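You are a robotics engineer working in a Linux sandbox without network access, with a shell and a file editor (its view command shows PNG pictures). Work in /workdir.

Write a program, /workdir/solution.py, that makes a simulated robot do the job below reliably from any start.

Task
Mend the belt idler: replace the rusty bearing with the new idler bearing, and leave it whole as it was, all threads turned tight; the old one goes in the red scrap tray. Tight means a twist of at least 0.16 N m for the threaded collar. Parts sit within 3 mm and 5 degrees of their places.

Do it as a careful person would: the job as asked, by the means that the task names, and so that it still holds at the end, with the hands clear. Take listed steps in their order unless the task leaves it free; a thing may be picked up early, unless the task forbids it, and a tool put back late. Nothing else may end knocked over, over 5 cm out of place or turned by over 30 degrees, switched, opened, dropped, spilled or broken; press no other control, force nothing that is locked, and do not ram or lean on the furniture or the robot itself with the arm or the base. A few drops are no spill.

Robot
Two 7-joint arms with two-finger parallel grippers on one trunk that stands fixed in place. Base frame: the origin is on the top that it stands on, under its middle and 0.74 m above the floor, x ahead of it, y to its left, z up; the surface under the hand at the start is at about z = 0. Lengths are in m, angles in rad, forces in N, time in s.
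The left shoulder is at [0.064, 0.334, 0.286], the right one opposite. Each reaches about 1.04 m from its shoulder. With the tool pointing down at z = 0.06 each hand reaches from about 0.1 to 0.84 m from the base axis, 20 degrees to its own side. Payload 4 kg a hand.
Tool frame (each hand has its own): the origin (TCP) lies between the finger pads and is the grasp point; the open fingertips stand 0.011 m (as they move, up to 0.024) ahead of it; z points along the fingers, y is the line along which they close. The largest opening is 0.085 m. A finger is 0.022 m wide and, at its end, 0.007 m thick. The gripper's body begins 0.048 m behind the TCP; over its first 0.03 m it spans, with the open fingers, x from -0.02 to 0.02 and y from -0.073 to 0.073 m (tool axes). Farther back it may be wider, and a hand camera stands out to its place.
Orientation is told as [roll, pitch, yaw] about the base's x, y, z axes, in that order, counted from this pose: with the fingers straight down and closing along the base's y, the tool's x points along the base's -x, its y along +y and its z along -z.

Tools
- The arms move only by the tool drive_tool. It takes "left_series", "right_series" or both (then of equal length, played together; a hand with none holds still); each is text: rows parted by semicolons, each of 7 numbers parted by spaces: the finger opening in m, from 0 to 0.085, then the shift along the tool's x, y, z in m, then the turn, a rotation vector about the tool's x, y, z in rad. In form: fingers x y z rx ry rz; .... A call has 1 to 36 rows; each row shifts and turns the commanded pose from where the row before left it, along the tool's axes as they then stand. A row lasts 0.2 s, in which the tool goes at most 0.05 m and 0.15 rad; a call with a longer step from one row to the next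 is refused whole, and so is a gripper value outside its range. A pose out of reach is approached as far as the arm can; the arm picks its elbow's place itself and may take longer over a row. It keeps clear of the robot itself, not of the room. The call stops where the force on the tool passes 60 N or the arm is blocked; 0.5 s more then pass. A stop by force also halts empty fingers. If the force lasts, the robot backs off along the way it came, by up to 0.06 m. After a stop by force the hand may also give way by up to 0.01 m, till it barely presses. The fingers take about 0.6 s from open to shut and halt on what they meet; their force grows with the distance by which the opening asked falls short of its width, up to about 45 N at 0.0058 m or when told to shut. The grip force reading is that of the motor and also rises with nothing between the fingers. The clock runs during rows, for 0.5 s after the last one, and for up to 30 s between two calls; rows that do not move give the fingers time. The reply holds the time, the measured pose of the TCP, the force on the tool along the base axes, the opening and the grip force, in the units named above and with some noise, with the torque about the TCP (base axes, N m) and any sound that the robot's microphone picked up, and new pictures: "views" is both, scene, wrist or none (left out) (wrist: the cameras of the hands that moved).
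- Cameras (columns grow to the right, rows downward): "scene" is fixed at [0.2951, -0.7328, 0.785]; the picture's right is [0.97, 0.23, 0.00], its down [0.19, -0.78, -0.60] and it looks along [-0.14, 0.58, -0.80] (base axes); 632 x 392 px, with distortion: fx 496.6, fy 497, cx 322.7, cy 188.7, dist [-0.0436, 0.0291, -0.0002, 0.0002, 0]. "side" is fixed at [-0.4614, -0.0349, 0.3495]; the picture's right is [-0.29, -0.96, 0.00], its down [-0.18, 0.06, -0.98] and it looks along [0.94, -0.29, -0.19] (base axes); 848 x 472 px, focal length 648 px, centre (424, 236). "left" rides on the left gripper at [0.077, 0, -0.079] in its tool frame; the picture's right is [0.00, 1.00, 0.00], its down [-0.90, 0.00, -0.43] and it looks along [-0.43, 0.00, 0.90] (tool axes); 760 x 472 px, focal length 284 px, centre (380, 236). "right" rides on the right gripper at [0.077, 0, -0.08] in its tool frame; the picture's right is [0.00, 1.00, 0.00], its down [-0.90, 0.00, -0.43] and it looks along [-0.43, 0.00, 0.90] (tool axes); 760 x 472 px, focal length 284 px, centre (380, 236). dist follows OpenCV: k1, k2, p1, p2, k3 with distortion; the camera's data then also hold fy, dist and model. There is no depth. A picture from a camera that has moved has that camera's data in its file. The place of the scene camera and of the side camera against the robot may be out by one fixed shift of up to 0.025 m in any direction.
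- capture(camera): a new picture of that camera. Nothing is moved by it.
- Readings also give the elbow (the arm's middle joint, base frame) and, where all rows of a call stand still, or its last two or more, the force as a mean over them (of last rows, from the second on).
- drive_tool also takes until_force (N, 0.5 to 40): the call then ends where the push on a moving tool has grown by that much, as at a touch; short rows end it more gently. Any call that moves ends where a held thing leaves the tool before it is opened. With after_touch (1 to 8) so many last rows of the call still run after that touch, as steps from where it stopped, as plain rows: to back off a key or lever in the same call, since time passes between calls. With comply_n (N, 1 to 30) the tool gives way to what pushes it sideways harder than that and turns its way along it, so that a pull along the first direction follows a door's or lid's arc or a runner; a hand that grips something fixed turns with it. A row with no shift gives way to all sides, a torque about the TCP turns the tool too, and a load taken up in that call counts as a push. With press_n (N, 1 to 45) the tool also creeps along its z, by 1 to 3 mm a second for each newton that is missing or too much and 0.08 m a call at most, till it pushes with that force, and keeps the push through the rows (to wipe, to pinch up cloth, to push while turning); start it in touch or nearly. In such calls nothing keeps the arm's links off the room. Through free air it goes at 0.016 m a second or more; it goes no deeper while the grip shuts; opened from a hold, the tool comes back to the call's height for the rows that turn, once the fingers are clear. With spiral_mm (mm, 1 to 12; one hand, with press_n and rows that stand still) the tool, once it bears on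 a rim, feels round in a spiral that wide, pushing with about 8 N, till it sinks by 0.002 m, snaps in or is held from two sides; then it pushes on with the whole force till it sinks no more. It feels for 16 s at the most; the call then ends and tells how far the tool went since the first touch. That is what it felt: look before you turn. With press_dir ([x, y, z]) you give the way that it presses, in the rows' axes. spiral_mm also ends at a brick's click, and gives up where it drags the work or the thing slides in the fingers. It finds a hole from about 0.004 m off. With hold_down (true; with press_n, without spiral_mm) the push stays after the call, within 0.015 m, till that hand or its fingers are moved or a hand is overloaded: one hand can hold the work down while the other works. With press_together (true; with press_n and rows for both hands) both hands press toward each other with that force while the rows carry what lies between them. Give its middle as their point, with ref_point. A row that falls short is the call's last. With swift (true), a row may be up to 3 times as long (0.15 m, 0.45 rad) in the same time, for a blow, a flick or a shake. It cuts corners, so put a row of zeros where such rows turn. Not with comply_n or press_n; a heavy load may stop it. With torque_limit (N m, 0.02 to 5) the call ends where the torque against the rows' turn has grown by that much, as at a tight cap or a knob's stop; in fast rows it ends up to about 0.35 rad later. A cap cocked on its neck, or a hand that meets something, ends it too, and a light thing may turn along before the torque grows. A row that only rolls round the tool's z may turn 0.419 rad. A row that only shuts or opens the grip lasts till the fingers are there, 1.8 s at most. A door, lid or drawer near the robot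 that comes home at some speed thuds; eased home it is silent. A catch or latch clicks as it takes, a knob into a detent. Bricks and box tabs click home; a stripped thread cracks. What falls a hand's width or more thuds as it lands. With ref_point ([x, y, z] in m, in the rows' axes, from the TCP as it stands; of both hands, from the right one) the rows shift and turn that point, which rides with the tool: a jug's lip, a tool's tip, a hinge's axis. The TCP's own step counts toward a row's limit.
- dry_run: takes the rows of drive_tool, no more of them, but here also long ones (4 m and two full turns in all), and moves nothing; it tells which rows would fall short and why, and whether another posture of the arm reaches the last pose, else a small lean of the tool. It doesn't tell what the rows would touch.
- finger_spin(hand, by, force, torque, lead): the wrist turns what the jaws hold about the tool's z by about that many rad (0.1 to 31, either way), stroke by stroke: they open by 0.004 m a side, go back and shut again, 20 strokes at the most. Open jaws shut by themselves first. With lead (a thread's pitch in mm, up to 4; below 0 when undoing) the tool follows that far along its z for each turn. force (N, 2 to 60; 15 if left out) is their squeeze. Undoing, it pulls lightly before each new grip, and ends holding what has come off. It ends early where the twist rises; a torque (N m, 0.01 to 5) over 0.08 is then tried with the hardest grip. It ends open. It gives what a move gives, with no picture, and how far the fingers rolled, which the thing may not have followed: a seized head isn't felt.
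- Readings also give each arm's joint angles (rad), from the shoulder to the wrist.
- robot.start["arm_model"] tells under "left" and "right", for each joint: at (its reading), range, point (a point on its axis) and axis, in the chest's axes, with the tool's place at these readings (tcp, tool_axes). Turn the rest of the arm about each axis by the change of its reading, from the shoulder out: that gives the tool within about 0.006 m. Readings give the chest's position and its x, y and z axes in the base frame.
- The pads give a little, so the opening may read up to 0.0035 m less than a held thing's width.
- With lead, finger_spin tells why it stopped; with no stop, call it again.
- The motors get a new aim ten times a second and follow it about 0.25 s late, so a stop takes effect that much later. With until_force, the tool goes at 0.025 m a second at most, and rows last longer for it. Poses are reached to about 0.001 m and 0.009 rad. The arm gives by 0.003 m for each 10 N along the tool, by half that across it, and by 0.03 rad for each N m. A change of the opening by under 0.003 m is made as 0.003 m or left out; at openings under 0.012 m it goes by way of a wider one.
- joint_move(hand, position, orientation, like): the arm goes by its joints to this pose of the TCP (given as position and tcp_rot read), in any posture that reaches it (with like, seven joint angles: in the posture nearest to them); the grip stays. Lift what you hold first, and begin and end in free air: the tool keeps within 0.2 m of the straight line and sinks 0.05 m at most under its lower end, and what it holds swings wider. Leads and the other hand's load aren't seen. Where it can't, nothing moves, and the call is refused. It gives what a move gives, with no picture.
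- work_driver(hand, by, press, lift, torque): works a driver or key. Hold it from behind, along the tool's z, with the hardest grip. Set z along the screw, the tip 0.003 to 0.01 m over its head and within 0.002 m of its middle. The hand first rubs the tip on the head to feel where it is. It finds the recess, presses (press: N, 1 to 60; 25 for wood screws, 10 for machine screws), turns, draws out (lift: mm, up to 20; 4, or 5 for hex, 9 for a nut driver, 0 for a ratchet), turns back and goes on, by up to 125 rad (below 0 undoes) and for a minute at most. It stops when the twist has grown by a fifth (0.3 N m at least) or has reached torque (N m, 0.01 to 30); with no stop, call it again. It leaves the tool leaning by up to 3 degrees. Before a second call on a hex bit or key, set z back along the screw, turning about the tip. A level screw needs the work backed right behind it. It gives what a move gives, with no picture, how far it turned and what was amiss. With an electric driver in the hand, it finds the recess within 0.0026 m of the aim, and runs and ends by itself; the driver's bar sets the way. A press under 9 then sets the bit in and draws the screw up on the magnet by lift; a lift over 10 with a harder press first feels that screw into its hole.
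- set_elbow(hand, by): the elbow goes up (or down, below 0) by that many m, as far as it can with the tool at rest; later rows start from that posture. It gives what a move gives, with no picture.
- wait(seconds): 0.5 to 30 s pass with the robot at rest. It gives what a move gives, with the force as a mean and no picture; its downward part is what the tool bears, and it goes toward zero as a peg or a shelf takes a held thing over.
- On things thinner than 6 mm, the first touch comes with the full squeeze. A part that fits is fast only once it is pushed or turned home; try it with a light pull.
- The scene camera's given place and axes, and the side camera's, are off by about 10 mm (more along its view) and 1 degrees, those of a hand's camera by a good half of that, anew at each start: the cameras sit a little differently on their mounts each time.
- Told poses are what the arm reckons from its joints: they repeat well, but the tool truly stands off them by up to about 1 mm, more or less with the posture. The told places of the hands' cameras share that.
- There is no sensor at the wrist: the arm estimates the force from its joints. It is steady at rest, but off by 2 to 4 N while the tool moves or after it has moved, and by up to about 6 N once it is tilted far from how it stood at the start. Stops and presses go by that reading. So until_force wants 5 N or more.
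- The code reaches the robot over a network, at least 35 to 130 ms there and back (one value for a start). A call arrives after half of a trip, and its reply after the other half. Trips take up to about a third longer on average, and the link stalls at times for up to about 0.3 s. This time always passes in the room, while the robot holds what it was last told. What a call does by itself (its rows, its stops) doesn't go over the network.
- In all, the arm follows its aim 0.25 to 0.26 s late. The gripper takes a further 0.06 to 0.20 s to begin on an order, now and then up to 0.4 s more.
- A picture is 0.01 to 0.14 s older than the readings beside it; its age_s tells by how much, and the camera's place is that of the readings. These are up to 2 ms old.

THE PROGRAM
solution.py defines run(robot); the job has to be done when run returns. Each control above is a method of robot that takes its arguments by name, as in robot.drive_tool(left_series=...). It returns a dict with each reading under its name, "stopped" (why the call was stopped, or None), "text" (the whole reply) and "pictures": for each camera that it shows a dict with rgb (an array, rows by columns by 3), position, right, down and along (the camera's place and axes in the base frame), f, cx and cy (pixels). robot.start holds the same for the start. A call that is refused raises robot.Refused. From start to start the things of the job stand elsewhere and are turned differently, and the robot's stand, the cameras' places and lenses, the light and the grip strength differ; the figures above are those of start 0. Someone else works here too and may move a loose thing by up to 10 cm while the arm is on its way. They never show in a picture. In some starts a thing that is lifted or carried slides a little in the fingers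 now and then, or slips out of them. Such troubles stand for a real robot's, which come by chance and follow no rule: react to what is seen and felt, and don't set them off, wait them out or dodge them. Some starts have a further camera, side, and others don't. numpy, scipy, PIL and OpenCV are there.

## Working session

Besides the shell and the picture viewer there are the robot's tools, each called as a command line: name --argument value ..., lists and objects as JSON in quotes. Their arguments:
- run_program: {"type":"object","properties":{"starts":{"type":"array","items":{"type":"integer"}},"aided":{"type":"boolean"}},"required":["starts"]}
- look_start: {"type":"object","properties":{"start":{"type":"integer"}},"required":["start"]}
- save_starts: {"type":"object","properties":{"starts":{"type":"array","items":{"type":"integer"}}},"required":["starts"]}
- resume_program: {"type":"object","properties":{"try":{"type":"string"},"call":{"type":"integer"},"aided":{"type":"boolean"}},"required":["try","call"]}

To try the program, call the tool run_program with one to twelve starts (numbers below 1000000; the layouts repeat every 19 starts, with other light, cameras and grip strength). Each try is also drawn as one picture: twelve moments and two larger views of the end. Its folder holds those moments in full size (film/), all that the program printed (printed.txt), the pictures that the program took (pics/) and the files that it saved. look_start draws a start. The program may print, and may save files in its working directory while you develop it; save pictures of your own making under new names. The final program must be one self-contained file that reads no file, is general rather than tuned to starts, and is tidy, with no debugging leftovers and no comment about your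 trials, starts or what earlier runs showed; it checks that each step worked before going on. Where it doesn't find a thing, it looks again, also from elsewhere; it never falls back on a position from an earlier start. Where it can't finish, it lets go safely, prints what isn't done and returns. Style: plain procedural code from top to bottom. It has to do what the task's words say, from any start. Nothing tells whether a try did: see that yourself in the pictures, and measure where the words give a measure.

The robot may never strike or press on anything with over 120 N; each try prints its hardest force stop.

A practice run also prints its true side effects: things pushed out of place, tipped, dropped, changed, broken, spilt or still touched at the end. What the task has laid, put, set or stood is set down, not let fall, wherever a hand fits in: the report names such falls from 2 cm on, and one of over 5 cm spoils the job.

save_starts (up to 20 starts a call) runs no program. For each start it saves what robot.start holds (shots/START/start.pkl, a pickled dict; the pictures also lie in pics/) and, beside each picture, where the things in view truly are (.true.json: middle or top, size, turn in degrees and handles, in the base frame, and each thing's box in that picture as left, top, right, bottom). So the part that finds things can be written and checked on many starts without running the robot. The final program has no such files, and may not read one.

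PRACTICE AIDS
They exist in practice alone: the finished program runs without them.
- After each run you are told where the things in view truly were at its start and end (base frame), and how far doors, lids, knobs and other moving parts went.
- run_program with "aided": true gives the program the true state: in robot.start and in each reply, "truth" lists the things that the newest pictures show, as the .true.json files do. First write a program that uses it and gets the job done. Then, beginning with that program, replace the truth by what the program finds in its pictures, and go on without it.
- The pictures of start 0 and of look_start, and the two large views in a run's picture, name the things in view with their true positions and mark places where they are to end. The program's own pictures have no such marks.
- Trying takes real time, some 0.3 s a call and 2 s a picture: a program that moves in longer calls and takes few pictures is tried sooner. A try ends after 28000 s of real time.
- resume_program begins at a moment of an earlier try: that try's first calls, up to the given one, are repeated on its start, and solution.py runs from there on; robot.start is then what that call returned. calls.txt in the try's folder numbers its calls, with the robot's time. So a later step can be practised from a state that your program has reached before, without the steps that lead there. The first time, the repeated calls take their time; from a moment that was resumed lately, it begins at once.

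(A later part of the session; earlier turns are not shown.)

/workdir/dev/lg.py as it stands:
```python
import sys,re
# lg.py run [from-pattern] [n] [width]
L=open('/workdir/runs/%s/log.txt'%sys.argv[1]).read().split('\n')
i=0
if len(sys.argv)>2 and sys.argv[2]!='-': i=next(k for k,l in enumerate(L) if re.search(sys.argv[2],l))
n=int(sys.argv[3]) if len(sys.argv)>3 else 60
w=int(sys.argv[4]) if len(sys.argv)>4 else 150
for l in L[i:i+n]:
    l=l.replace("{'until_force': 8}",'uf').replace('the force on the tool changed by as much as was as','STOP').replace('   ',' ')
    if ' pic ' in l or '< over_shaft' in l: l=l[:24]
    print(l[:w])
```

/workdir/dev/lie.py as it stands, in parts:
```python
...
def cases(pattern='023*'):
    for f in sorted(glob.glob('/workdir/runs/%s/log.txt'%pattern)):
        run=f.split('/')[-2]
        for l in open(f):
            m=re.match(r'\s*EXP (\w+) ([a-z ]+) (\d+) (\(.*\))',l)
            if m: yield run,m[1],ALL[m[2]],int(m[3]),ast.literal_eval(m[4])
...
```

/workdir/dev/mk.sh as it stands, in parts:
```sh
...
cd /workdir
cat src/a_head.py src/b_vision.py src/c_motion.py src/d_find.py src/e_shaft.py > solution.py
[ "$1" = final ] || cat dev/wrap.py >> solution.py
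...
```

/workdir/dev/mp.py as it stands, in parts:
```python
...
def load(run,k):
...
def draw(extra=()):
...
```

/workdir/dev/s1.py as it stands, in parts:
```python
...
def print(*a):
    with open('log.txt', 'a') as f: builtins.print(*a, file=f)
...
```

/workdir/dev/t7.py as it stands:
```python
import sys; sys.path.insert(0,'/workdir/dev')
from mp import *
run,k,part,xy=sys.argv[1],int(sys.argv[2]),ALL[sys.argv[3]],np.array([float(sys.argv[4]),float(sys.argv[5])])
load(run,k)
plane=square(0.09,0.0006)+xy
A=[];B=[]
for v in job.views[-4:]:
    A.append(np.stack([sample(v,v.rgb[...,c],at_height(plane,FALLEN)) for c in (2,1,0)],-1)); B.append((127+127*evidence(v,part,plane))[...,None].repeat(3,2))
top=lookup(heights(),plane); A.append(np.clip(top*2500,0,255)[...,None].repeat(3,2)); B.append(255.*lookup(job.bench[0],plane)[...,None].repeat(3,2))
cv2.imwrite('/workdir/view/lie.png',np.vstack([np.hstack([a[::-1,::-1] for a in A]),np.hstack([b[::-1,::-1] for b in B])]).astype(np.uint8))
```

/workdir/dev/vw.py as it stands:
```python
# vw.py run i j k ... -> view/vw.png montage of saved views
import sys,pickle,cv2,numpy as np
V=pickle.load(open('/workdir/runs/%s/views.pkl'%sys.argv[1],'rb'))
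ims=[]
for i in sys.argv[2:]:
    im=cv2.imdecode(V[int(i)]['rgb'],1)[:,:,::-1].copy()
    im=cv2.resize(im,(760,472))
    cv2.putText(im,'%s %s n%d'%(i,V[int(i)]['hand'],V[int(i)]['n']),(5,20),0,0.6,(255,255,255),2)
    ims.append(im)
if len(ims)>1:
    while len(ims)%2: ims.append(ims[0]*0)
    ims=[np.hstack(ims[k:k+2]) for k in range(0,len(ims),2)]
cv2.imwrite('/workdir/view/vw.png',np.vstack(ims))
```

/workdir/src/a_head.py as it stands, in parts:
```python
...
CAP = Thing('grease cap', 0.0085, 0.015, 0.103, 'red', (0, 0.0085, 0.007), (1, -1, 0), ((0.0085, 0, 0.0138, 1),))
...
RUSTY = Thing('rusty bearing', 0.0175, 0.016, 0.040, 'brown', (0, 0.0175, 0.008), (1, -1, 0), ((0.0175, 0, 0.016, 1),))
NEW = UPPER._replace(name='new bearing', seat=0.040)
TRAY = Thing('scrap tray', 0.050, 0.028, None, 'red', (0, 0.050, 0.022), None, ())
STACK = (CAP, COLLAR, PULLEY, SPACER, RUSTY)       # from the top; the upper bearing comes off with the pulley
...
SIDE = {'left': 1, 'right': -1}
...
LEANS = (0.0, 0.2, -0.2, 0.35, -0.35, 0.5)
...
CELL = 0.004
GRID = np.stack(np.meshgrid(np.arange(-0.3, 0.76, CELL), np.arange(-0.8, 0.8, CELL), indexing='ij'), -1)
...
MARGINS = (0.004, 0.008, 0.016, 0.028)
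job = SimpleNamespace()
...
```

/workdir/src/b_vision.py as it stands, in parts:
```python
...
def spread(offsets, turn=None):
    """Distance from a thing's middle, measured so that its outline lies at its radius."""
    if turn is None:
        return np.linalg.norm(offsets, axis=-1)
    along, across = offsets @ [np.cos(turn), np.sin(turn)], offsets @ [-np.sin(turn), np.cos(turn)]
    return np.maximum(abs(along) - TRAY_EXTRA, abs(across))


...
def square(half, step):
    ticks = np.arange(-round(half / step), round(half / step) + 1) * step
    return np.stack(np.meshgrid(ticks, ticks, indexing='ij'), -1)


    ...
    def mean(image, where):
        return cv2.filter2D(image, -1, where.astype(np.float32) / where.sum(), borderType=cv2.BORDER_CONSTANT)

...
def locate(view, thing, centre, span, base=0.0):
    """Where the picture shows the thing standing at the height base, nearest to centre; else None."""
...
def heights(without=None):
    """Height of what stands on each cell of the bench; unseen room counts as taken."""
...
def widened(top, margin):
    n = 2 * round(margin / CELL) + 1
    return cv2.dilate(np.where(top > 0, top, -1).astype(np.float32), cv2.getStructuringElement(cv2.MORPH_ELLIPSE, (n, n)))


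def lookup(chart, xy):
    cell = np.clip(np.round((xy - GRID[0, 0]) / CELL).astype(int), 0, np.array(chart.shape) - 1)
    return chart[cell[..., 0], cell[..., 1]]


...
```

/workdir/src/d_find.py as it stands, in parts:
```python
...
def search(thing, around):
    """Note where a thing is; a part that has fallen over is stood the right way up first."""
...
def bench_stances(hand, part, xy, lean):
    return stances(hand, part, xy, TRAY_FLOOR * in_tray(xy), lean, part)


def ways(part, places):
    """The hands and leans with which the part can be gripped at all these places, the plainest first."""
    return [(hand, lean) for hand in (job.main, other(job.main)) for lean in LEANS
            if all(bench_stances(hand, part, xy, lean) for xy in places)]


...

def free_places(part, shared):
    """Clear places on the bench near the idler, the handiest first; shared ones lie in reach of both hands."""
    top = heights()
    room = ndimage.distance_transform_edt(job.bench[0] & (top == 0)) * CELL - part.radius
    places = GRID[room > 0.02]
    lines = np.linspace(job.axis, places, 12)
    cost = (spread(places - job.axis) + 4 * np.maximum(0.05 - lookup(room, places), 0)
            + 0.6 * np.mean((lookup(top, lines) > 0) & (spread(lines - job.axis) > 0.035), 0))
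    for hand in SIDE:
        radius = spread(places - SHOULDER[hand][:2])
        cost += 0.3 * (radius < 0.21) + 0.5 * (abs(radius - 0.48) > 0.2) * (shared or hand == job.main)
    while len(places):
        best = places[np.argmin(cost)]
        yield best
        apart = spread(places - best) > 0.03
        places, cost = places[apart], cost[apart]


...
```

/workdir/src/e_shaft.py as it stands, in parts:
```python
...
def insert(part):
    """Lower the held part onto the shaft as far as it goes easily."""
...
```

```bash
cd /workdir; python3 dev/vw.py 026_start51 22 23 26 27; python3 dev/t7.py 026_start51 27 'grease cap' 0.073 -0.014; sed -n 64,76p runs/026_start51/log.txt | cut -c1-200; grep -n "pose_of\|turn_over" runs/026_start51/log.txt | cut -c1-160; grep -n "^ *#7[6-9][0-9] " runs/026_start51/log.txt | cut -c1-170
```

```text
  > park right cap
    > put right cap [0.1400 -0.0200] 0.0000
      > hover right cap [0.1400 -0.0200] 0.0000 cap
        #66 r t79 140.4 -20.1 65.8 y-2.71 l0.00 w2.4 F 1 0 1 T0.11 o16.8/42    
        #67 r t80 139.6 -20.2 67.2 y-2.71 l0.00 w2.4 F 2 -0 1 T-0.02 o16.8/41    
      < hover [0.1400 -0.0200 0.0262 3.5749 0.0000] 
      #68 pic 11 idl(212 30 8|0) pul(180 60 64|0) idl(180 60 80|0) col(180 60 95|0) cap(141 -19 50|0) rus(180 60 48|0) tra(305 -131 14|0)
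      #69 r t84 140.4 -20.4 25.0 y-2.71 l-0.01 w2.5 F 0 -0 2 T0.02 o16.8/42 {'until_force': 8} the force on the tool changed by as much as was as  
      #70 r t84 140.4 -20.0 25.0 y-2.71 l-0.01 w2.5 F 1 1 2 T0.00 o16.8/42 {'until_force': 8} the force on the tool changed by as much as was as  
      #71 r t85 140.4 -20.0 24.9 y-2.71 l-0.01 w2.5 F 1 1 1 T0.02 o32.8/0    
      #72 r t86 139.1 -19.8 66.7 y-2.71 l0.00 w2.4 F 2 -2 -1 T-0.03 o32.8/0    
    < put True idl(212 30 8|0) pul(180 60 64|0) idl(180 60 80|0) col(180 60 95|0) cap(141 -19 8|0) rus(180 60 48|0) tra(305 -131 14|0)
  < park True 
535:          > pose_of cap (view,view,view,..4) [0.0720 -0.0150]
536:          < pose_of ([0.0735 -0.0155],[0.0000 0.0000 1.0000],0.09814705) 
649:          > pose_of cap (view,view,view,..4) [0.2502 -0.0845]
650:          < pose_of ([0.2552 -0.1020],[-0.9808 -0.1951 0.0000],0.014439182) 
674:          > pose_of cap (view,view,view,..4) [0.2774 -0.1922]
675:          < pose_of ([0.2724 -0.1922],[-1.0000 0.0000 0.0000],0.005750681) 
752:          > pose_of cap (view,view,view,..4) [0.2967 -0.0472]
753:          < pose_of ([0.3007 -0.0652],[0.9239 -0.3827 0.0000],-0.25037414) 
787:          > pose_of cap (view,view,view,..4) [0.3311 -0.1256]
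788:          < pose_of ([0.3491 -0.1236],[0.0000 0.0000 1.0000],0.006113292) 
817:          > pose_of cap (view,view,view,..4) [0.5020 -0.5380]
818:          < pose_of ([0.5075 -0.5495],[-0.0000 -1.0000 0.0000],0.3687956) 
820:        > turn_over cap [0.5075 -0.5495] [-0.0000 -1.0000 0.0000]
832:        < turn_over [-0.0000 -1.0000 0.0000] 
850:          > pose_of cap (view,view,view,..4) [0.3572 -0.1610]
851:          < pose_of ([0.3682 -0.1465],[-0.1951 -0.9808 0.0000],0.15326855) 
846:          #761 r t1028 356.9 -161.2 71.6 y-0.24 l0.00 w4.8 F 3 0 1 T0.09 o85.3/0    
847:          #762 r t1030 357.0 -161.1 71.9 y-0.25 l0.00 w5.1 F 3 -2 1 T0.00 o85.3/0 {'hand': 'right', 'by': 0.2}   
848:          #763 r t1030 356.8 -161.3 71.8 y-0.26 l-0.00 w5.1 F 3 -2 1 T-0.01 o85.3/0    
849:          #764 pic 87 idl(180 60 48|0) pul(180 60 64|0) idl(180 60 80|0) col(180 60 95|0) cap(73 -14 8|0) rus(303 -117 12|0) tra(305 -131 14|0)
852:          #766 r t1036 494.6 -550.0 268.1 y-1.54 l0.01 w5.2 F 2 1 1 T0.06 o85.3/0    
853:          #767 r t1037 494.8 -549.7 268.2 y-1.54 l-0.00 w5.2 F 1 -1 0 T-0.01 o85.3/0    
854:          #768 pic 88 idl(180 60 48|0) pul(180 60 64|0) idl(180 60 80|0) col(180 60 95|0) cap(73 -14 8|0) rus(303 -117 12|0)
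855:          #770 r t1044 494.5 -549.5 267.8 y0.63 l-0.00 w1.4 F 2 -2 -1 T0.10 o85.3/0    
856:          #771 r t1045 494.4 -549.6 267.7 y0.64 l0.00 w1.4 F 3 -0 0 T0.11 o85.3/0    
857:          #772 pic 89 idl(180 60 48|0) pul(180 60 64|0) idl(180 60 80|0) col(180 60 95|0) cap(73 -14 8|0) rus(303 -117 12|0)
858:          #774 r t1049 581.7 -585.7 314.9 y2.08 l0.04 w2.7 F 2 -1 0 T0.04 o83.6/1  the force on the tool passed its limit at 77 N (th  
859:          #775 r t1050 580.6 -586.2 313.5 y2.08 l0.03 w2.7 F 1 -1 -2 T0.00 o82.8/0 {'hand': 'right', 'by': 0.2}   
860:          #777 r t1054 583.8 -577.5 332.1 y2.30 l0.00 w2.5 F 2 -2 1 T0.16 o82.8/0  the force on the tool passed its limit at 68 N (th  
861:          #778 dry: right hand would fall short: row 6, 7, 8 (row 6: joint 4, 6 at its end (1 is at the shoulder); short by 0.011 m and 0.017 rad; no 
862:          #779 dry: right hand would fall short: row 2, 3, 4, 5, 6, 7, 8 (row 2: joint 6 at its end (1 is at the shoulder); short by 0.03 m and 0.035 
863:          #780 dry: right hand would fall short: row 9, 10, 11 (row 9: joint 4, 6 at its end (1 is at the shoulder); short by 0.011 m and 0.0 rad; no 
864:          #781 dry: right hand would fall short: row 10, 11, 12, 13 (row 10: joint 4, 6 at its end (1 is at the shoulder); short by 0.005 m and 0.122 
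865:          #782 r t1056 581.8 -578.8 332.7 y2.32 l-0.03 w2.8 F 1 -2 0 T0.00 o82.8/0 {'hand': 'right', 'by': 0.2}   
866:          #784 r t1059 551.3 -647.8 340.5 y2.87 l0.02 w3.3 F 1 -2 1 T0.07 o82.8/0  the arm was blocked (hand on something outside); t  
867:          #786 r t1063 571.4 -560.7 318.3 y-1.64 l0.00 w4.8 F 0 -2 0 T0.09 o84.8/0  the arm was blocked; the commanded pose is now the  
868:          #787 dry: right hand would fall short: row 3, 4, 5, 6, 7, 8 (row 3: joint 4, 6 at its end (1 is at the shoulder); short by 0.057 m and 0.035
869:          #789 r t1065 565.9 -562.1 317.5 y-1.64 l-0.01 w4.9 F 1 -0 0 T0.15 o84.8/0  the arm was blocked (hand on something outside); t  
870:          #791 r t1068 553.5 -533.0 335.1 y-2.67 l-0.03 w3.9 F 3 2 3 T-0.01 o84.8/0  the arm was blocked; the commanded pose is now the  
871:          #792 r t1068 551.5 -535.7 334.0 y-2.71 l-0.06 w3.9 F 2 -1 0 T0.21 o84.8/0 {'hand': 'right', 'by': 0.2}   
872:          #794 r t1072 569.7 -520.2 358.9 y2.34 l0.03 w2.7 F 2 -0 2 T-0.05 o84.8/0  the force on the tool passed its limit at 62 N (th  
873:          #795 dry: right hand would fall short: row 7, 8, 9 (row 7: joint 4, 6 at its end (1 is at the shoulder); short by 0.006 m and 0.017 rad; no 
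874:          #796 dry: right hand would fall short: row 3, 4, 5, 6, 7, 8, 9 (row 3: joint 6 at its end (1 is at the shoulder); short by 0.039 m and 0.175
875:          #797 dry: right hand would fall short: row 9, 10, 11 (row 9: joint 4, 6 at its end (1 is at the shoulder); short by 0.006 m and 0.017 rad; n
876:          #799 r t1075 287.8 -543.7 209.8 y2.38 l-0.04 w3.2 F 2 -2 -1 T0.09 o84.8/0    
```

View /workdir/view/vw.png

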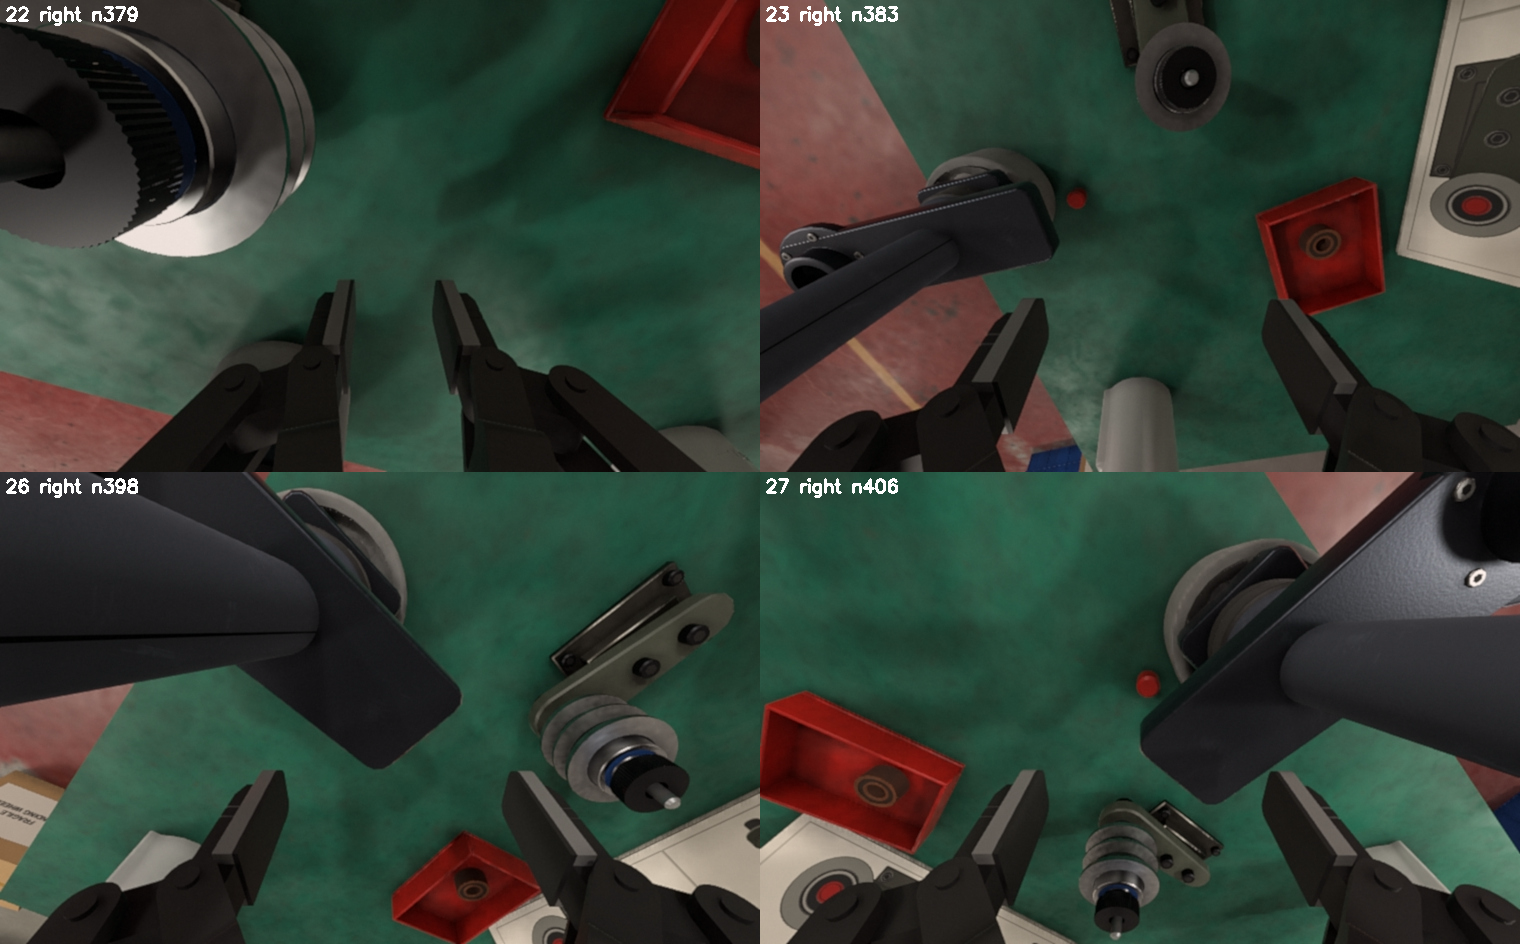

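```bash
cd /workdir; python3 dev/vw.py 026_start51 88 89 90 91; cat > dev/t8.py <<'E'
import sys; sys.path.insert(0,'/workdir/dev')
from mp import *
load('026_start51',27)
job.at.pop(CAP,None)
xy=np.array([0.073,-0.014])
print(ways(CAP,[xy]))
for v in job.views[22:28]: print(locate(v,CAP,xy,0.03))
cv2.imwrite('/workdir/view/map.png',draw([(xy,(0,0,0)),(np.array([.5075,-.5495]),(0,0,0)),(np.array([.58,-.586]),(0,0,255))]))
E
python3 dev/t8.py
```

```text
[]
None
[ 0.07194584 -0.01508723]
[ 0.07182744 -0.01542633]
[ 0.07242521 -0.0155525 ]
None
[ 0.07220073 -0.01530392]
```

View /workdir/view/vw.png

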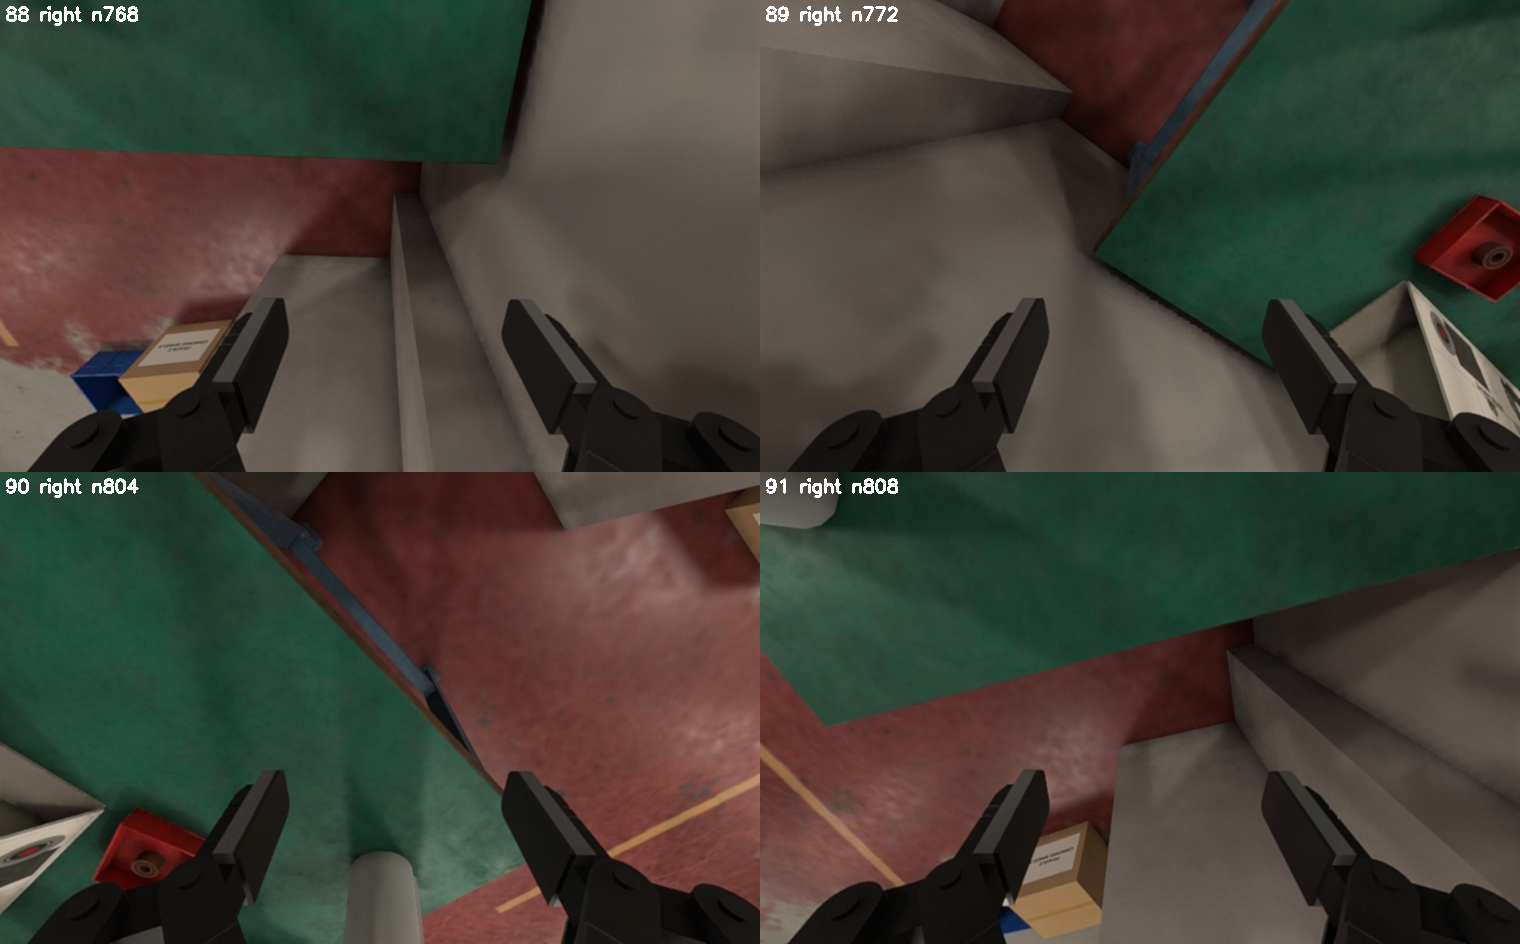

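View /workdir/view/map.png

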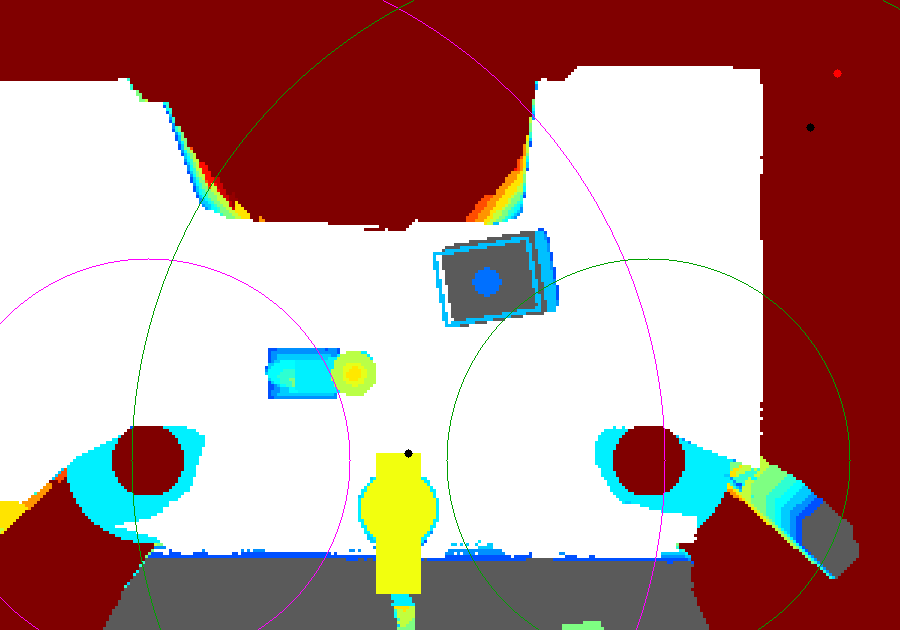

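```bash
cd /workdir; cat > dev/t9.py <<'E'
# moves of loose things between hover and look, from aided logs
import re,glob,numpy as np
n=0
for f in sorted(glob.glob('/workdir/runs/0[12]*/log.txt')):
    run=f.split('/')[-2]
    if run[:3] in('023','024','025'): continue
    L=open(f).read().split('\n'); out=[]
    if not any('> mount cap' in l for l in L): continue
    n+=1
    prev={}
    for l in L:
        if '> pick' in l or 'left the tool' in l or '> remove' in l or '> turn_over' in l: prev_reset=True
        T=re.findall(r'(\w\w\w)\((-?\d+) (-?\d+) (-?\d+)\|(\w+)',l)
        if not T: continue
        cur={}
        for name,x,y,z,t in T:
            if int(z)<20: cur.setdefault(name,[]).append(np.array([int(x),int(y)]))
        for k in cur:
            if k in prev and len(prev[k])==len(cur[k])==1:
                d=np.linalg.norm(prev[k][0]-cur[k][0])
                if d>8: out.append('%s %s->%s %.0f'%(k,prev[k][0],cur[k][0],d))
        prev=cur
    if out: print(run,'; '.join(out))
print(n)
E
python3 dev/t9.py
cat > dev/t8.py <<'E'
import sys; sys.path.insert(0,'/workdir/dev')
from mp import *
import mp
load(sys.argv[1],int(sys.argv[2]))
ims=[]
for part in (CAP,NEW):
    job.at.pop(part,None)
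    top=heights(part); H=top.copy(); mp.heights=lambda w=None:H
    charts={m:widened(top,m) for m in MARGINS}; ow=mp.widened; mp.widened=lambda t,m:charts[m]
    room=ndimage.distance_transform_edt(job.bench[0])*CELL
    ex=[]
    for xy in (square(0.22,0.012)+job.axis).reshape(-1,2):
        if lookup(room,xy)<part.radius or lookup(room,xy)>0.075: continue
        ok=any(bench_stances(h,part,xy,l) for l in LEANS for h in SIDE)
        ex.append((xy,(0,200,0) if ok else (0,0,0)))
    mp.widened=ow
    ims.append(draw(ex)[150:600,150:750]); mp.heights=heights
cv2.imwrite('/workdir/view/map.png',np.hstack(ims))
E
time python3 dev/t8.py 026_start51 27
```

```text
022_start42 col [ 316 -293]->[ 270 -355] 77
022_start46 idl [279 104]->[333  86] 57
022_start52 bea [ 297 -248]->[ 269 -202] 54
026_start15 bea [ 175 -105]->[147 -92] 31
026_start18 idl [120 -51]->[153  -8] 54
026_start51 cap [141 -19]->[ 73 -14] 68
29
real	1m18.409s
user	1m21.360s
sys	0m0.620s
```

View /workdir/view/map.png

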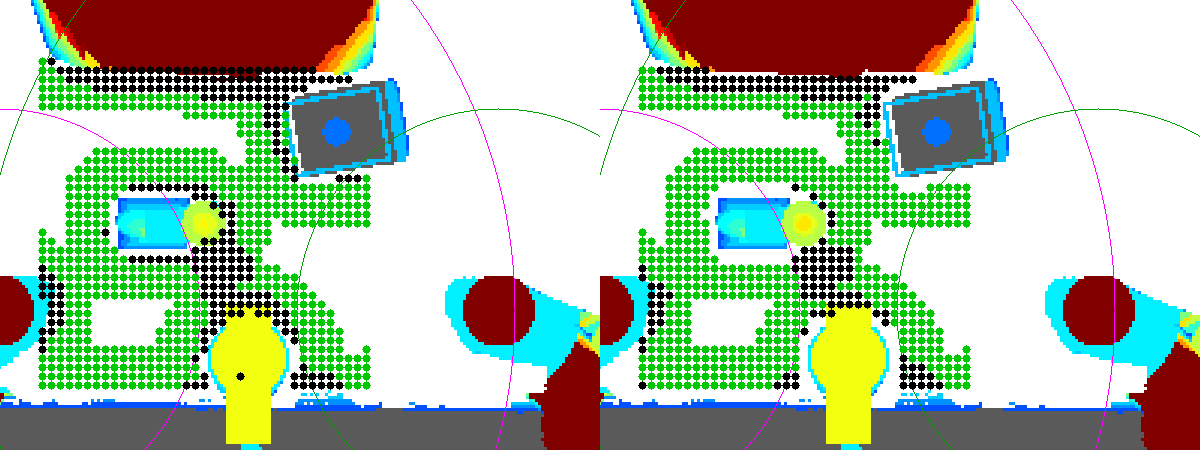

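```bash
cd /workdir; cat > dev/t8.py <<'E'
import sys; sys.path.insert(0,'/workdir/dev')
from mp import *
import mp
from multiprocessing import Pool
load(sys.argv[1],int(sys.argv[2]))
ims=[]
def f(xy):
    if any(bench_stances(h,part,xy,l) for l in (0.0, 0.2, -0.2, 0.35, -0.35, 0.5) for h in SIDE): return (0,200,0)
    if any(bench_stances(h,part,xy,l) for l in (0.7,) for h in SIDE): return (255,100,0)
    if any(bench_stances(h,part,xy,l) for l in (0.9,) for h in SIDE): return (255,0,255)
    if any(bench_stances(h,part,xy,l) for l in (1.1,-0.5) for h in SIDE): return (0,100,255)
    return (0,0,0)
for part in (CAP,NEW):
    job.at.pop(part,None)
    top=heights(part); H=top.copy(); mp.heights=lambda w=None:H
    charts={m:widened(top,m) for m in MARGINS}; ow=mp.widened; mp.widened=lambda t,m:charts[m]
    room=ndimage.distance_transform_edt(job.bench[0]&(top==0))*CELL
    P=[xy for xy in (square(0.22,0.012)+job.axis).reshape(-1,2) if part.radius<=lookup(room,xy)<0.06]
    with Pool(8) as p: ex=list(zip(P,p.map(f,P)))
    mp.widened=ow
    ims.append(draw(ex)[150:600,150:750]); mp.heights=heights
cv2.imwrite('/workdir/view/map.png',np.hstack(ims))
E
nproc; time OMP_NUM_THREADS=1 python3 dev/t8.py 026_start51 27
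```

```text
2
real	0m39.383s
user	1m12.375s
sys	0m0.746s
```

View /workdir/view/map.png

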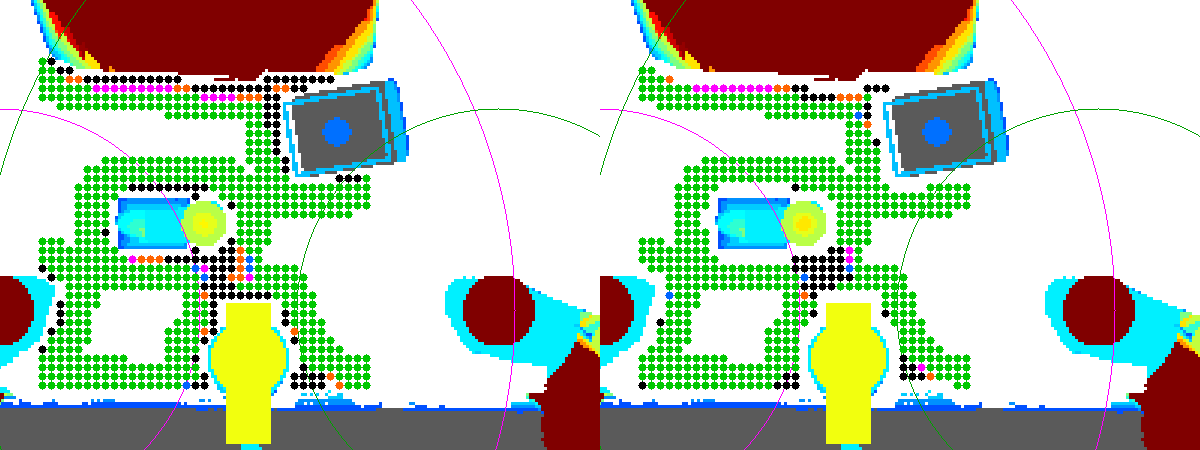

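```bash
cd /workdir; for r in runs/0{1,2}*; do case $r in *023*|*024*|*025*) continue;; esac; [ -f $r/log.txt ] && grep -H -B1 "left the tool" $r/log.txt | grep -v "press_n" | grep "left the tool" | sed 's/  */ /g; s/runs.//; s/.log.txt//' | cut -c1-110; done | tail -30; python3 dev/lg.py 026_start5 '> scrap' 2000 120 | grep -v "dry:\| pic \|#[0-9]* [lr] t" | cut -c1-100 | head -70
```

```text
018_start0: #137 l t219 226.5 -260.3 166.1 y1.84 l0.03 w2.9 F 0 -1 1 T0.17 o0.0/33 the held thing left the too
018_start0: #158 l t243 224.4 -248.7 153.2 y1.85 l-0.06 w3.0 F -0 -0 1 T0.12 o0.0/36 the held thing left the t
018_start0: #178 l t264 217.8 -244.4 147.9 y1.90 l-0.07 w3.1 F 1 -1 1 T0.00 o0.0/34 the held thing left the to
018_start0: #199 l t288 221.3 -250.0 163.3 y1.91 l-0.04 w3.2 F 1 -0 2 T0.12 o0.0/28 the held thing left the to
018_start0: #220 l t311 212.9 -241.9 148.3 y1.97 l-0.08 w3.2 F -0 0 2 T0.08 o0.0/36 the held thing left the to
018_start10: #222 r t347 180.7 60.1 101.6 y-1.87 l0.00 w3.1 F 0 -0 0 T-0.28 o14.3/29 the held thing left the t
018_start10: #234 r t364 181.0 61.3 106.6 y-1.86 l0.01 w3.1 F 1 -1 0 T-0.01 o14.3/44 the held thing left the t
018_start13: #240 r t350 179.1 57.3 79.9 y-1.86 l0.00 w3.5 F -1 -2 4 T0.01 o18.4/1 the held thing left the too
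018_start4: #136 l t207 228.9 -259.0 167.9 y1.84 l0.02 w2.8 F -1 2 -3 T-0.16 o0.0/31 the held thing left the t
018_start4: #148 l t227 230.0 -259.5 170.4 y1.84 l0.04 w2.8 F -2 2 -2 T-0.30 o0.0/32 the held thing left the t
018_start4: #162 l t249 227.5 -234.6 145.4 y1.74 l-0.06 w2.7 F 1 1 -1 T-0.17 o0.0/26 the held thing left the t
018_start4: #176 l t271 224.1 -245.8 147.3 y1.83 l-0.06 w2.8 F -1 2 -1 T-0.21 o0.8/3 the held thing left the t
021_start11: #118 l t182 225.9 -254.0 152.2 y-2.83 l-0.00 w4.3 F -0 2 -4 T0.04 o0.0/31 the held thing left the
021_start11: #312 l t522 232.6 -122.7 65.8 y1.02 l0.01 w2.5 F -0 -1 -2 T0.07 o0.0/30 the held thing left the t
022_start51: #190 r t306 179.6 58.9 127.3 y-1.86 l0.00 w2.9 F 2 0 -2 T0.00 o6.4/42 the held thing left the too
022_start51: #240 r t374 202.8 80.3 142.6 y-1.94 l0.01 w3.2 F 4 -1 0 T0.04 o0.0/33 the held thing left the too
026_start4: #223 l t386 227.2 -256.3 80.2 y1.84 l-0.00 w3.1 F -0 2 0 T-0.37 o19.2/0 the held thing left the to
026_start4: #456 r t703 389.9 -264.9 70.1 y1.94 l-0.00 w1.9 F -1 2 -0 T0.11 o0.0/33 the held thing left the to
026_start5: #455 l t490 14.3 -145.5 96.2 y1.47 l-0.00 w3.2 F -2 0 -1 T0.06 o0.0/33 the held thing left the too
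026_start5: #611 l t646 275.7 -241.3 131.4 y1.21 l0.00 w2.6 F -1 -1 -0 T0.04 o0.0/33 the held thing left the t
026_start5: #1167 r t1053 177.5 -145.1 96.4 y-0.86 l0.20 w5.8 F -2 -2 0 T-0.08 o0.0/29 the held thing left the
> scrap
  > search rusty [-0.1040 -0.1080]
  > find rusty [-0.1040 -0.1080]
  < find ([-0.1044 -0.1089],[0.0000 0.0000 1.0000]) 
  < search None 
  > take rusty ([0.3946 -0.4916])
  > make_way left
  < make_way None 
  > calibrate right rusty [-0.1044 -0.1089] 0.0000
  < calibrate [-0.1057 -0.1085] 
  > hover right rusty [-0.1044 -0.1089] 0.0000
  < hover [-0.1044 -0.1089 0.0262 5.3546 0.0000] 
  > pick right rusty [-0.1064 -0.1086 0.0262 5.3546 0.0000]
  < pick True 
  < take (right,0.0000) idl(227 -255 48|0) pul(226 -255 64|0) idl(226 -255 80|0) col(226 -255 95|0) 
  > park right rusty 0.0000
  > put right rusty [0.3946 -0.4916] 0.0000
  > hover right rusty [0.3946 -0.4916] 0.0000 rusty
  < hover None 
  < put False idl(227 -255 48|0) pul(226 -255 64|0) idl(226 -255 80|0) col(226 -255 95|0) cap(226 -2
  > put right rusty [0.3946 -0.4916] 0.0000
  > hover right rusty [0.3946 -0.4916] 0.0000 rusty
  < hover None 
  < put False idl(227 -255 48|0) pul(226 -255 64|0) idl(226 -255 80|0) col(226 -255 95|0) cap(226 -2
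  > put right rusty [0.3400 -0.2720] 0.0000
  > hover right rusty [0.3400 -0.2720] 0.0000 rusty
  < hover None 
  < put False idl(227 -255 48|0) pul(226 -255 64|0) idl(226 -255 80|0) col(226 -255 95|0) cap(226 -2
  > put right rusty [0.3280 -0.2400] 0.0000
  > hover right rusty [0.3280 -0.2400] 0.0000 rusty
  < hover None 
  < put False idl(227 -255 48|0) pul(226 -255 64|0) idl(226 -255 80|0) col(226 -255 95|0) cap(226 -2
  > put right rusty [0.3720 -0.2720] 0.0000
  > hover right rusty [0.3720 -0.2720] 0.0000 rusty
  < hover None 
  < put False idl(227 -255 48|0) pul(226 -255 64|0) idl(226 -255 80|0) col(226 -255 95|0) cap(226 -2
  > put right rusty [-0.1320 -0.1320] 0.0000
  > hover right rusty [-0.1320 -0.1320] 0.0000 rusty
  < hover [-0.1320 -0.1320 0.0262 5.4827 0.0000] 
  < put True idl(227 -255 48|0) pul(226 -255 64|0) idl(226 -255 80|0) col(226 -255 95|0) cap(226 -25
  < park True 
  > search rusty [-0.1323 -0.1317]
  > find rusty [-0.1323 -0.1317]
  > make_way right
  < make_way None 
  < find ([-0.1306 -0.1330],[0.0000 0.0000 1.0000]) 
  < search None 
  > take rusty ([0.3946 -0.4916])
  > make_way left
  < make_way None 
  > hover right rusty [-0.1306 -0.1330] 0.0000
  < hover None 
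  > hover right rusty [-0.1306 -0.1330] 0.2000
  < hover [-0.1278 -0.1313 0.0279 6.8315 0.2000] 
  > pick right rusty [-0.1292 -0.1313 0.0279 6.8315 0.2000]
  < pick True 
  < take (right,0.2000) idl(227 -255 48|0) pul(226 -255 64|0) idl(226 -255 80|0) col(226 -255 95|0) 
  > park right rusty 0.2000
  > put right rusty [0.3946 -0.4916] 0.2000
  > hover right rusty [0.3946 -0.4916] 0.2000 rusty
  < hover None 
  < put False idl(227 -255 48|0) pul(226 -255 64|0) idl(226 -255 80|0) col(226 -255 95|0) cap(226 -2
  < park False 
  > search rusty [0.1775 -0.1451]
  > find rusty [0.1775 -0.1451]
  > make_way right
  < make_way None 
  < find ([0.1282 -0.1377],[0.0000 0.0000 1.0000]) 
  < search None 
  > take rusty ([0.3946 -0.4916])
```

```bash
cd /workdir; python3 - <<'E'
p='src/d_find.py'; s=open(p).read()
old=s[s.index('def free_places'):s.index('    for hand in SIDE:\n        radius = spread(places')]
new='''def free_places(part, shared):
    """Clear places on the bench near the idler, the handiest first; shared ones lie in reach of both hands."""
    top = heights()
    room = ndimage.distance_transform_edt(job.bench[0] & (top == 0)) * CELL - part.radius
    elbow_room = ndimage.distance_transform_edt((top < 0.1) | (spread(GRID - job.axis) < 0.035)) * CELL
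    places = GRID[room > 0.02]
    lines = np.linspace(job.axis, places, 12)
    cost = (spread(places - job.axis) + 0.4 * (places[:, 0] < 0)
            + 4 * np.maximum(0.05 - lookup(room, places), 0) + 2 * np.maximum(0.13 - lookup(elbow_room, places), 0)
            + 0.6 * np.mean((lookup(top, lines) > 0) & (spread(lines - job.axis) > 0.035), 0))
'''
s=s.replace(old,new); open(p,'w').write(s)
E
cat > dev/t10.py <<'E'
# offline parking on all layouts
import sys; sys.path.insert(0,'/workdir/dev')
from mp import *
import glob,re
best={}
for f in sorted(glob.glob('/workdir/runs/0[12]*/views.pkl')):
    run=f.split('/')[-2]
    if run[:3] in('023','024','025'): continue
    best[int(run.split('start')[1])%19]=run
ims=[]
for lay in map(int,sys.argv[1:]):
    run=best[lay]
    L=open('/workdir/runs/%s/log.txt'%run).read()
    k=int(re.search(r'> put \w+ cap.*?pic (\d+)',L,re.S).group(1))
    load(run,k); job.at={t:v for t,v in job.at.items() if t in(TRAY,NEW)}
    out=[]
    for part in STACK:
        if part is RUSTY and bench_stances(job.main,part,job.at[TRAY][:2],0): continue
        for n,xy in enumerate(free_places(part,part is RUSTY)):
            if bench_stances(job.main,part,xy,0): break
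        job.at[part]=xy; out.append('%s%s#%d'%(part.name[-4:],np.round(xy,2),n))
    print(lay,run,job.main,*out)
    im=cv2.resize(draw()[60:620,130:870],None,fx=.5,fy=.5,interpolation=cv2.INTER_AREA); cv2.putText(im,str(lay),(5,20),0,0.7,(0,255,255),2); ims.append(im)
while len(ims)%4: ims.append(ims[0]*0)
cv2.imwrite('/workdir/view/map.png',np.vstack([np.hstack(ims[k:k+4]) for k in range(0,len(ims),4)]))
E
time python3 dev/t10.py 0 1 2 3 4 5 6 7 8 9 10 11 12 13 14 15 16 17 18
```

```text
0 021_start0 left  cap[ 0.28 -0.31]#0 llar[ 0.2 -0.1]#0 lley[ 0.17 -0.02]#0 acer[ 0.21 -0.14]#0
1 021_start1 right  cap[0.22 0.03]#0 llar[ 0.2  -0.04]#0 lley[0.07 0.12]#0 acer[0.25 0.08]#0 ring[0.14 0.02]#0
2 021_start2 right  cap[0.24 0.04]#0 llar[0.09 0.12]#0 lley[0.28 0.11]#0 acer[0.27 0.2 ]#1
3 026_start3 right  cap[0.26 0.12]#0 llar[0.2  0.07]#0 lley[ 0.25 -0.01]#0 acer[0.28 0.19]#0 ring[0.26 0.06]#0
4 026_start4 left  cap[ 0.32 -0.26]#0 llar[ 0.3  -0.19]#0 lley[ 0.24 -0.13]#0 acer[ 0.28 -0.31]#0 ring[ 0.2  -0.04]#0
5 026_start5 left  cap[ 0.31 -0.28]#0 llar[ 0.27 -0.3 ]#0 lley[ 0.37 -0.27]#0 acer[ 0.29 -0.25]#0 ring[0.12 0.05]#0
6 021_start6 left  cap[ 0.19 -0.14]#0 llar[ 0.24 -0.2 ]#0 lley[0.29 0.07]#0 acer[ 0.17 -0.1 ]#0
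7 021_start7 left  cap[ 0.31 -0.23]#0 llar[ 0.37 -0.27]#0 lley[ 0.28 -0.16]#0 acer[ 0.32 -0.28]#0 ring[ 0.36 -0.2 ]#0
8 022_start46 right  cap[ 0.2  -0.02]#0 llar[0.26 0.02]#0 lley[0.07 0.12]#0 acer[0.24 0.06]#0
9 022_start47 right  cap[ 0.2  -0.02]#0 llar[0.27 0.06]#0 lley[0.07 0.12]#0 acer[0.23 0.02]#0
10 021_start10 right  cap[ 0.22 -0.02]#0 llar[0.26 0.03]#0 lley[0.07 0.12]#0 acer[ 0.19 -0.08]#0
11 026_start11 left  cap[ 0.28 -0.31]#0 llar[ 0.29 -0.18]#0 lley[ 0.18 -0.07]#0 acer[ 0.24 -0.17]#0 ring[ 0.26 -0.12]#0
12 022_start50 left  cap[ 0.17 -0.14]#0 llar[ 0.22 -0.19]#0 lley[ 0.27 -0.27]#0 acer[ 0.25 -0.01]#1
13 026_start51 right  cap[ 0.19 -0.04]#0 llar[0.28 0.08]#0 lley[0.07 0.12]#0 acer[ 0.18 -0.  ]#0
14 026_start14 left  cap[ 0.31 -0.27]#0 llar[ 0.26 -0.14]#0 lley[ 0.18 -0.08]#0 acer[ 0.28 -0.31]#0 ring[ 0.38 -0.26]#0
15 026_start15 left  cap[ 0.26 -0.25]#0 llar[ 0.27 -0.17]#0 lley[ 0.36 -0.27]#0 acer[ 0.22 -0.13]#0 ring[ 0.32 -0.2 ]#0
16 022_start16 right  cap[0.25 0.02]#0 llar[0.28 0.09]#0 lley[0.08 0.12]#0 acer[0.21 0.  ]#0
17 022_start55 right  cap[0.26 0.02]#0 llar[ 0.19 -0.06]#0 lley[0.07 0.12]#0 acer[ 0.21 -0.01]#0
18 026_start18 left  cap[ 0.16 -0.12]#0 llar[ 0.2  -0.06]#0 lley[ 0.22 -0.19]#0 acer[0.24 0.  ]#0 ring[ 0.26 -0.11]#0
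real	0m40.552s
user	1m5.529s
sys	0m3.840s
```

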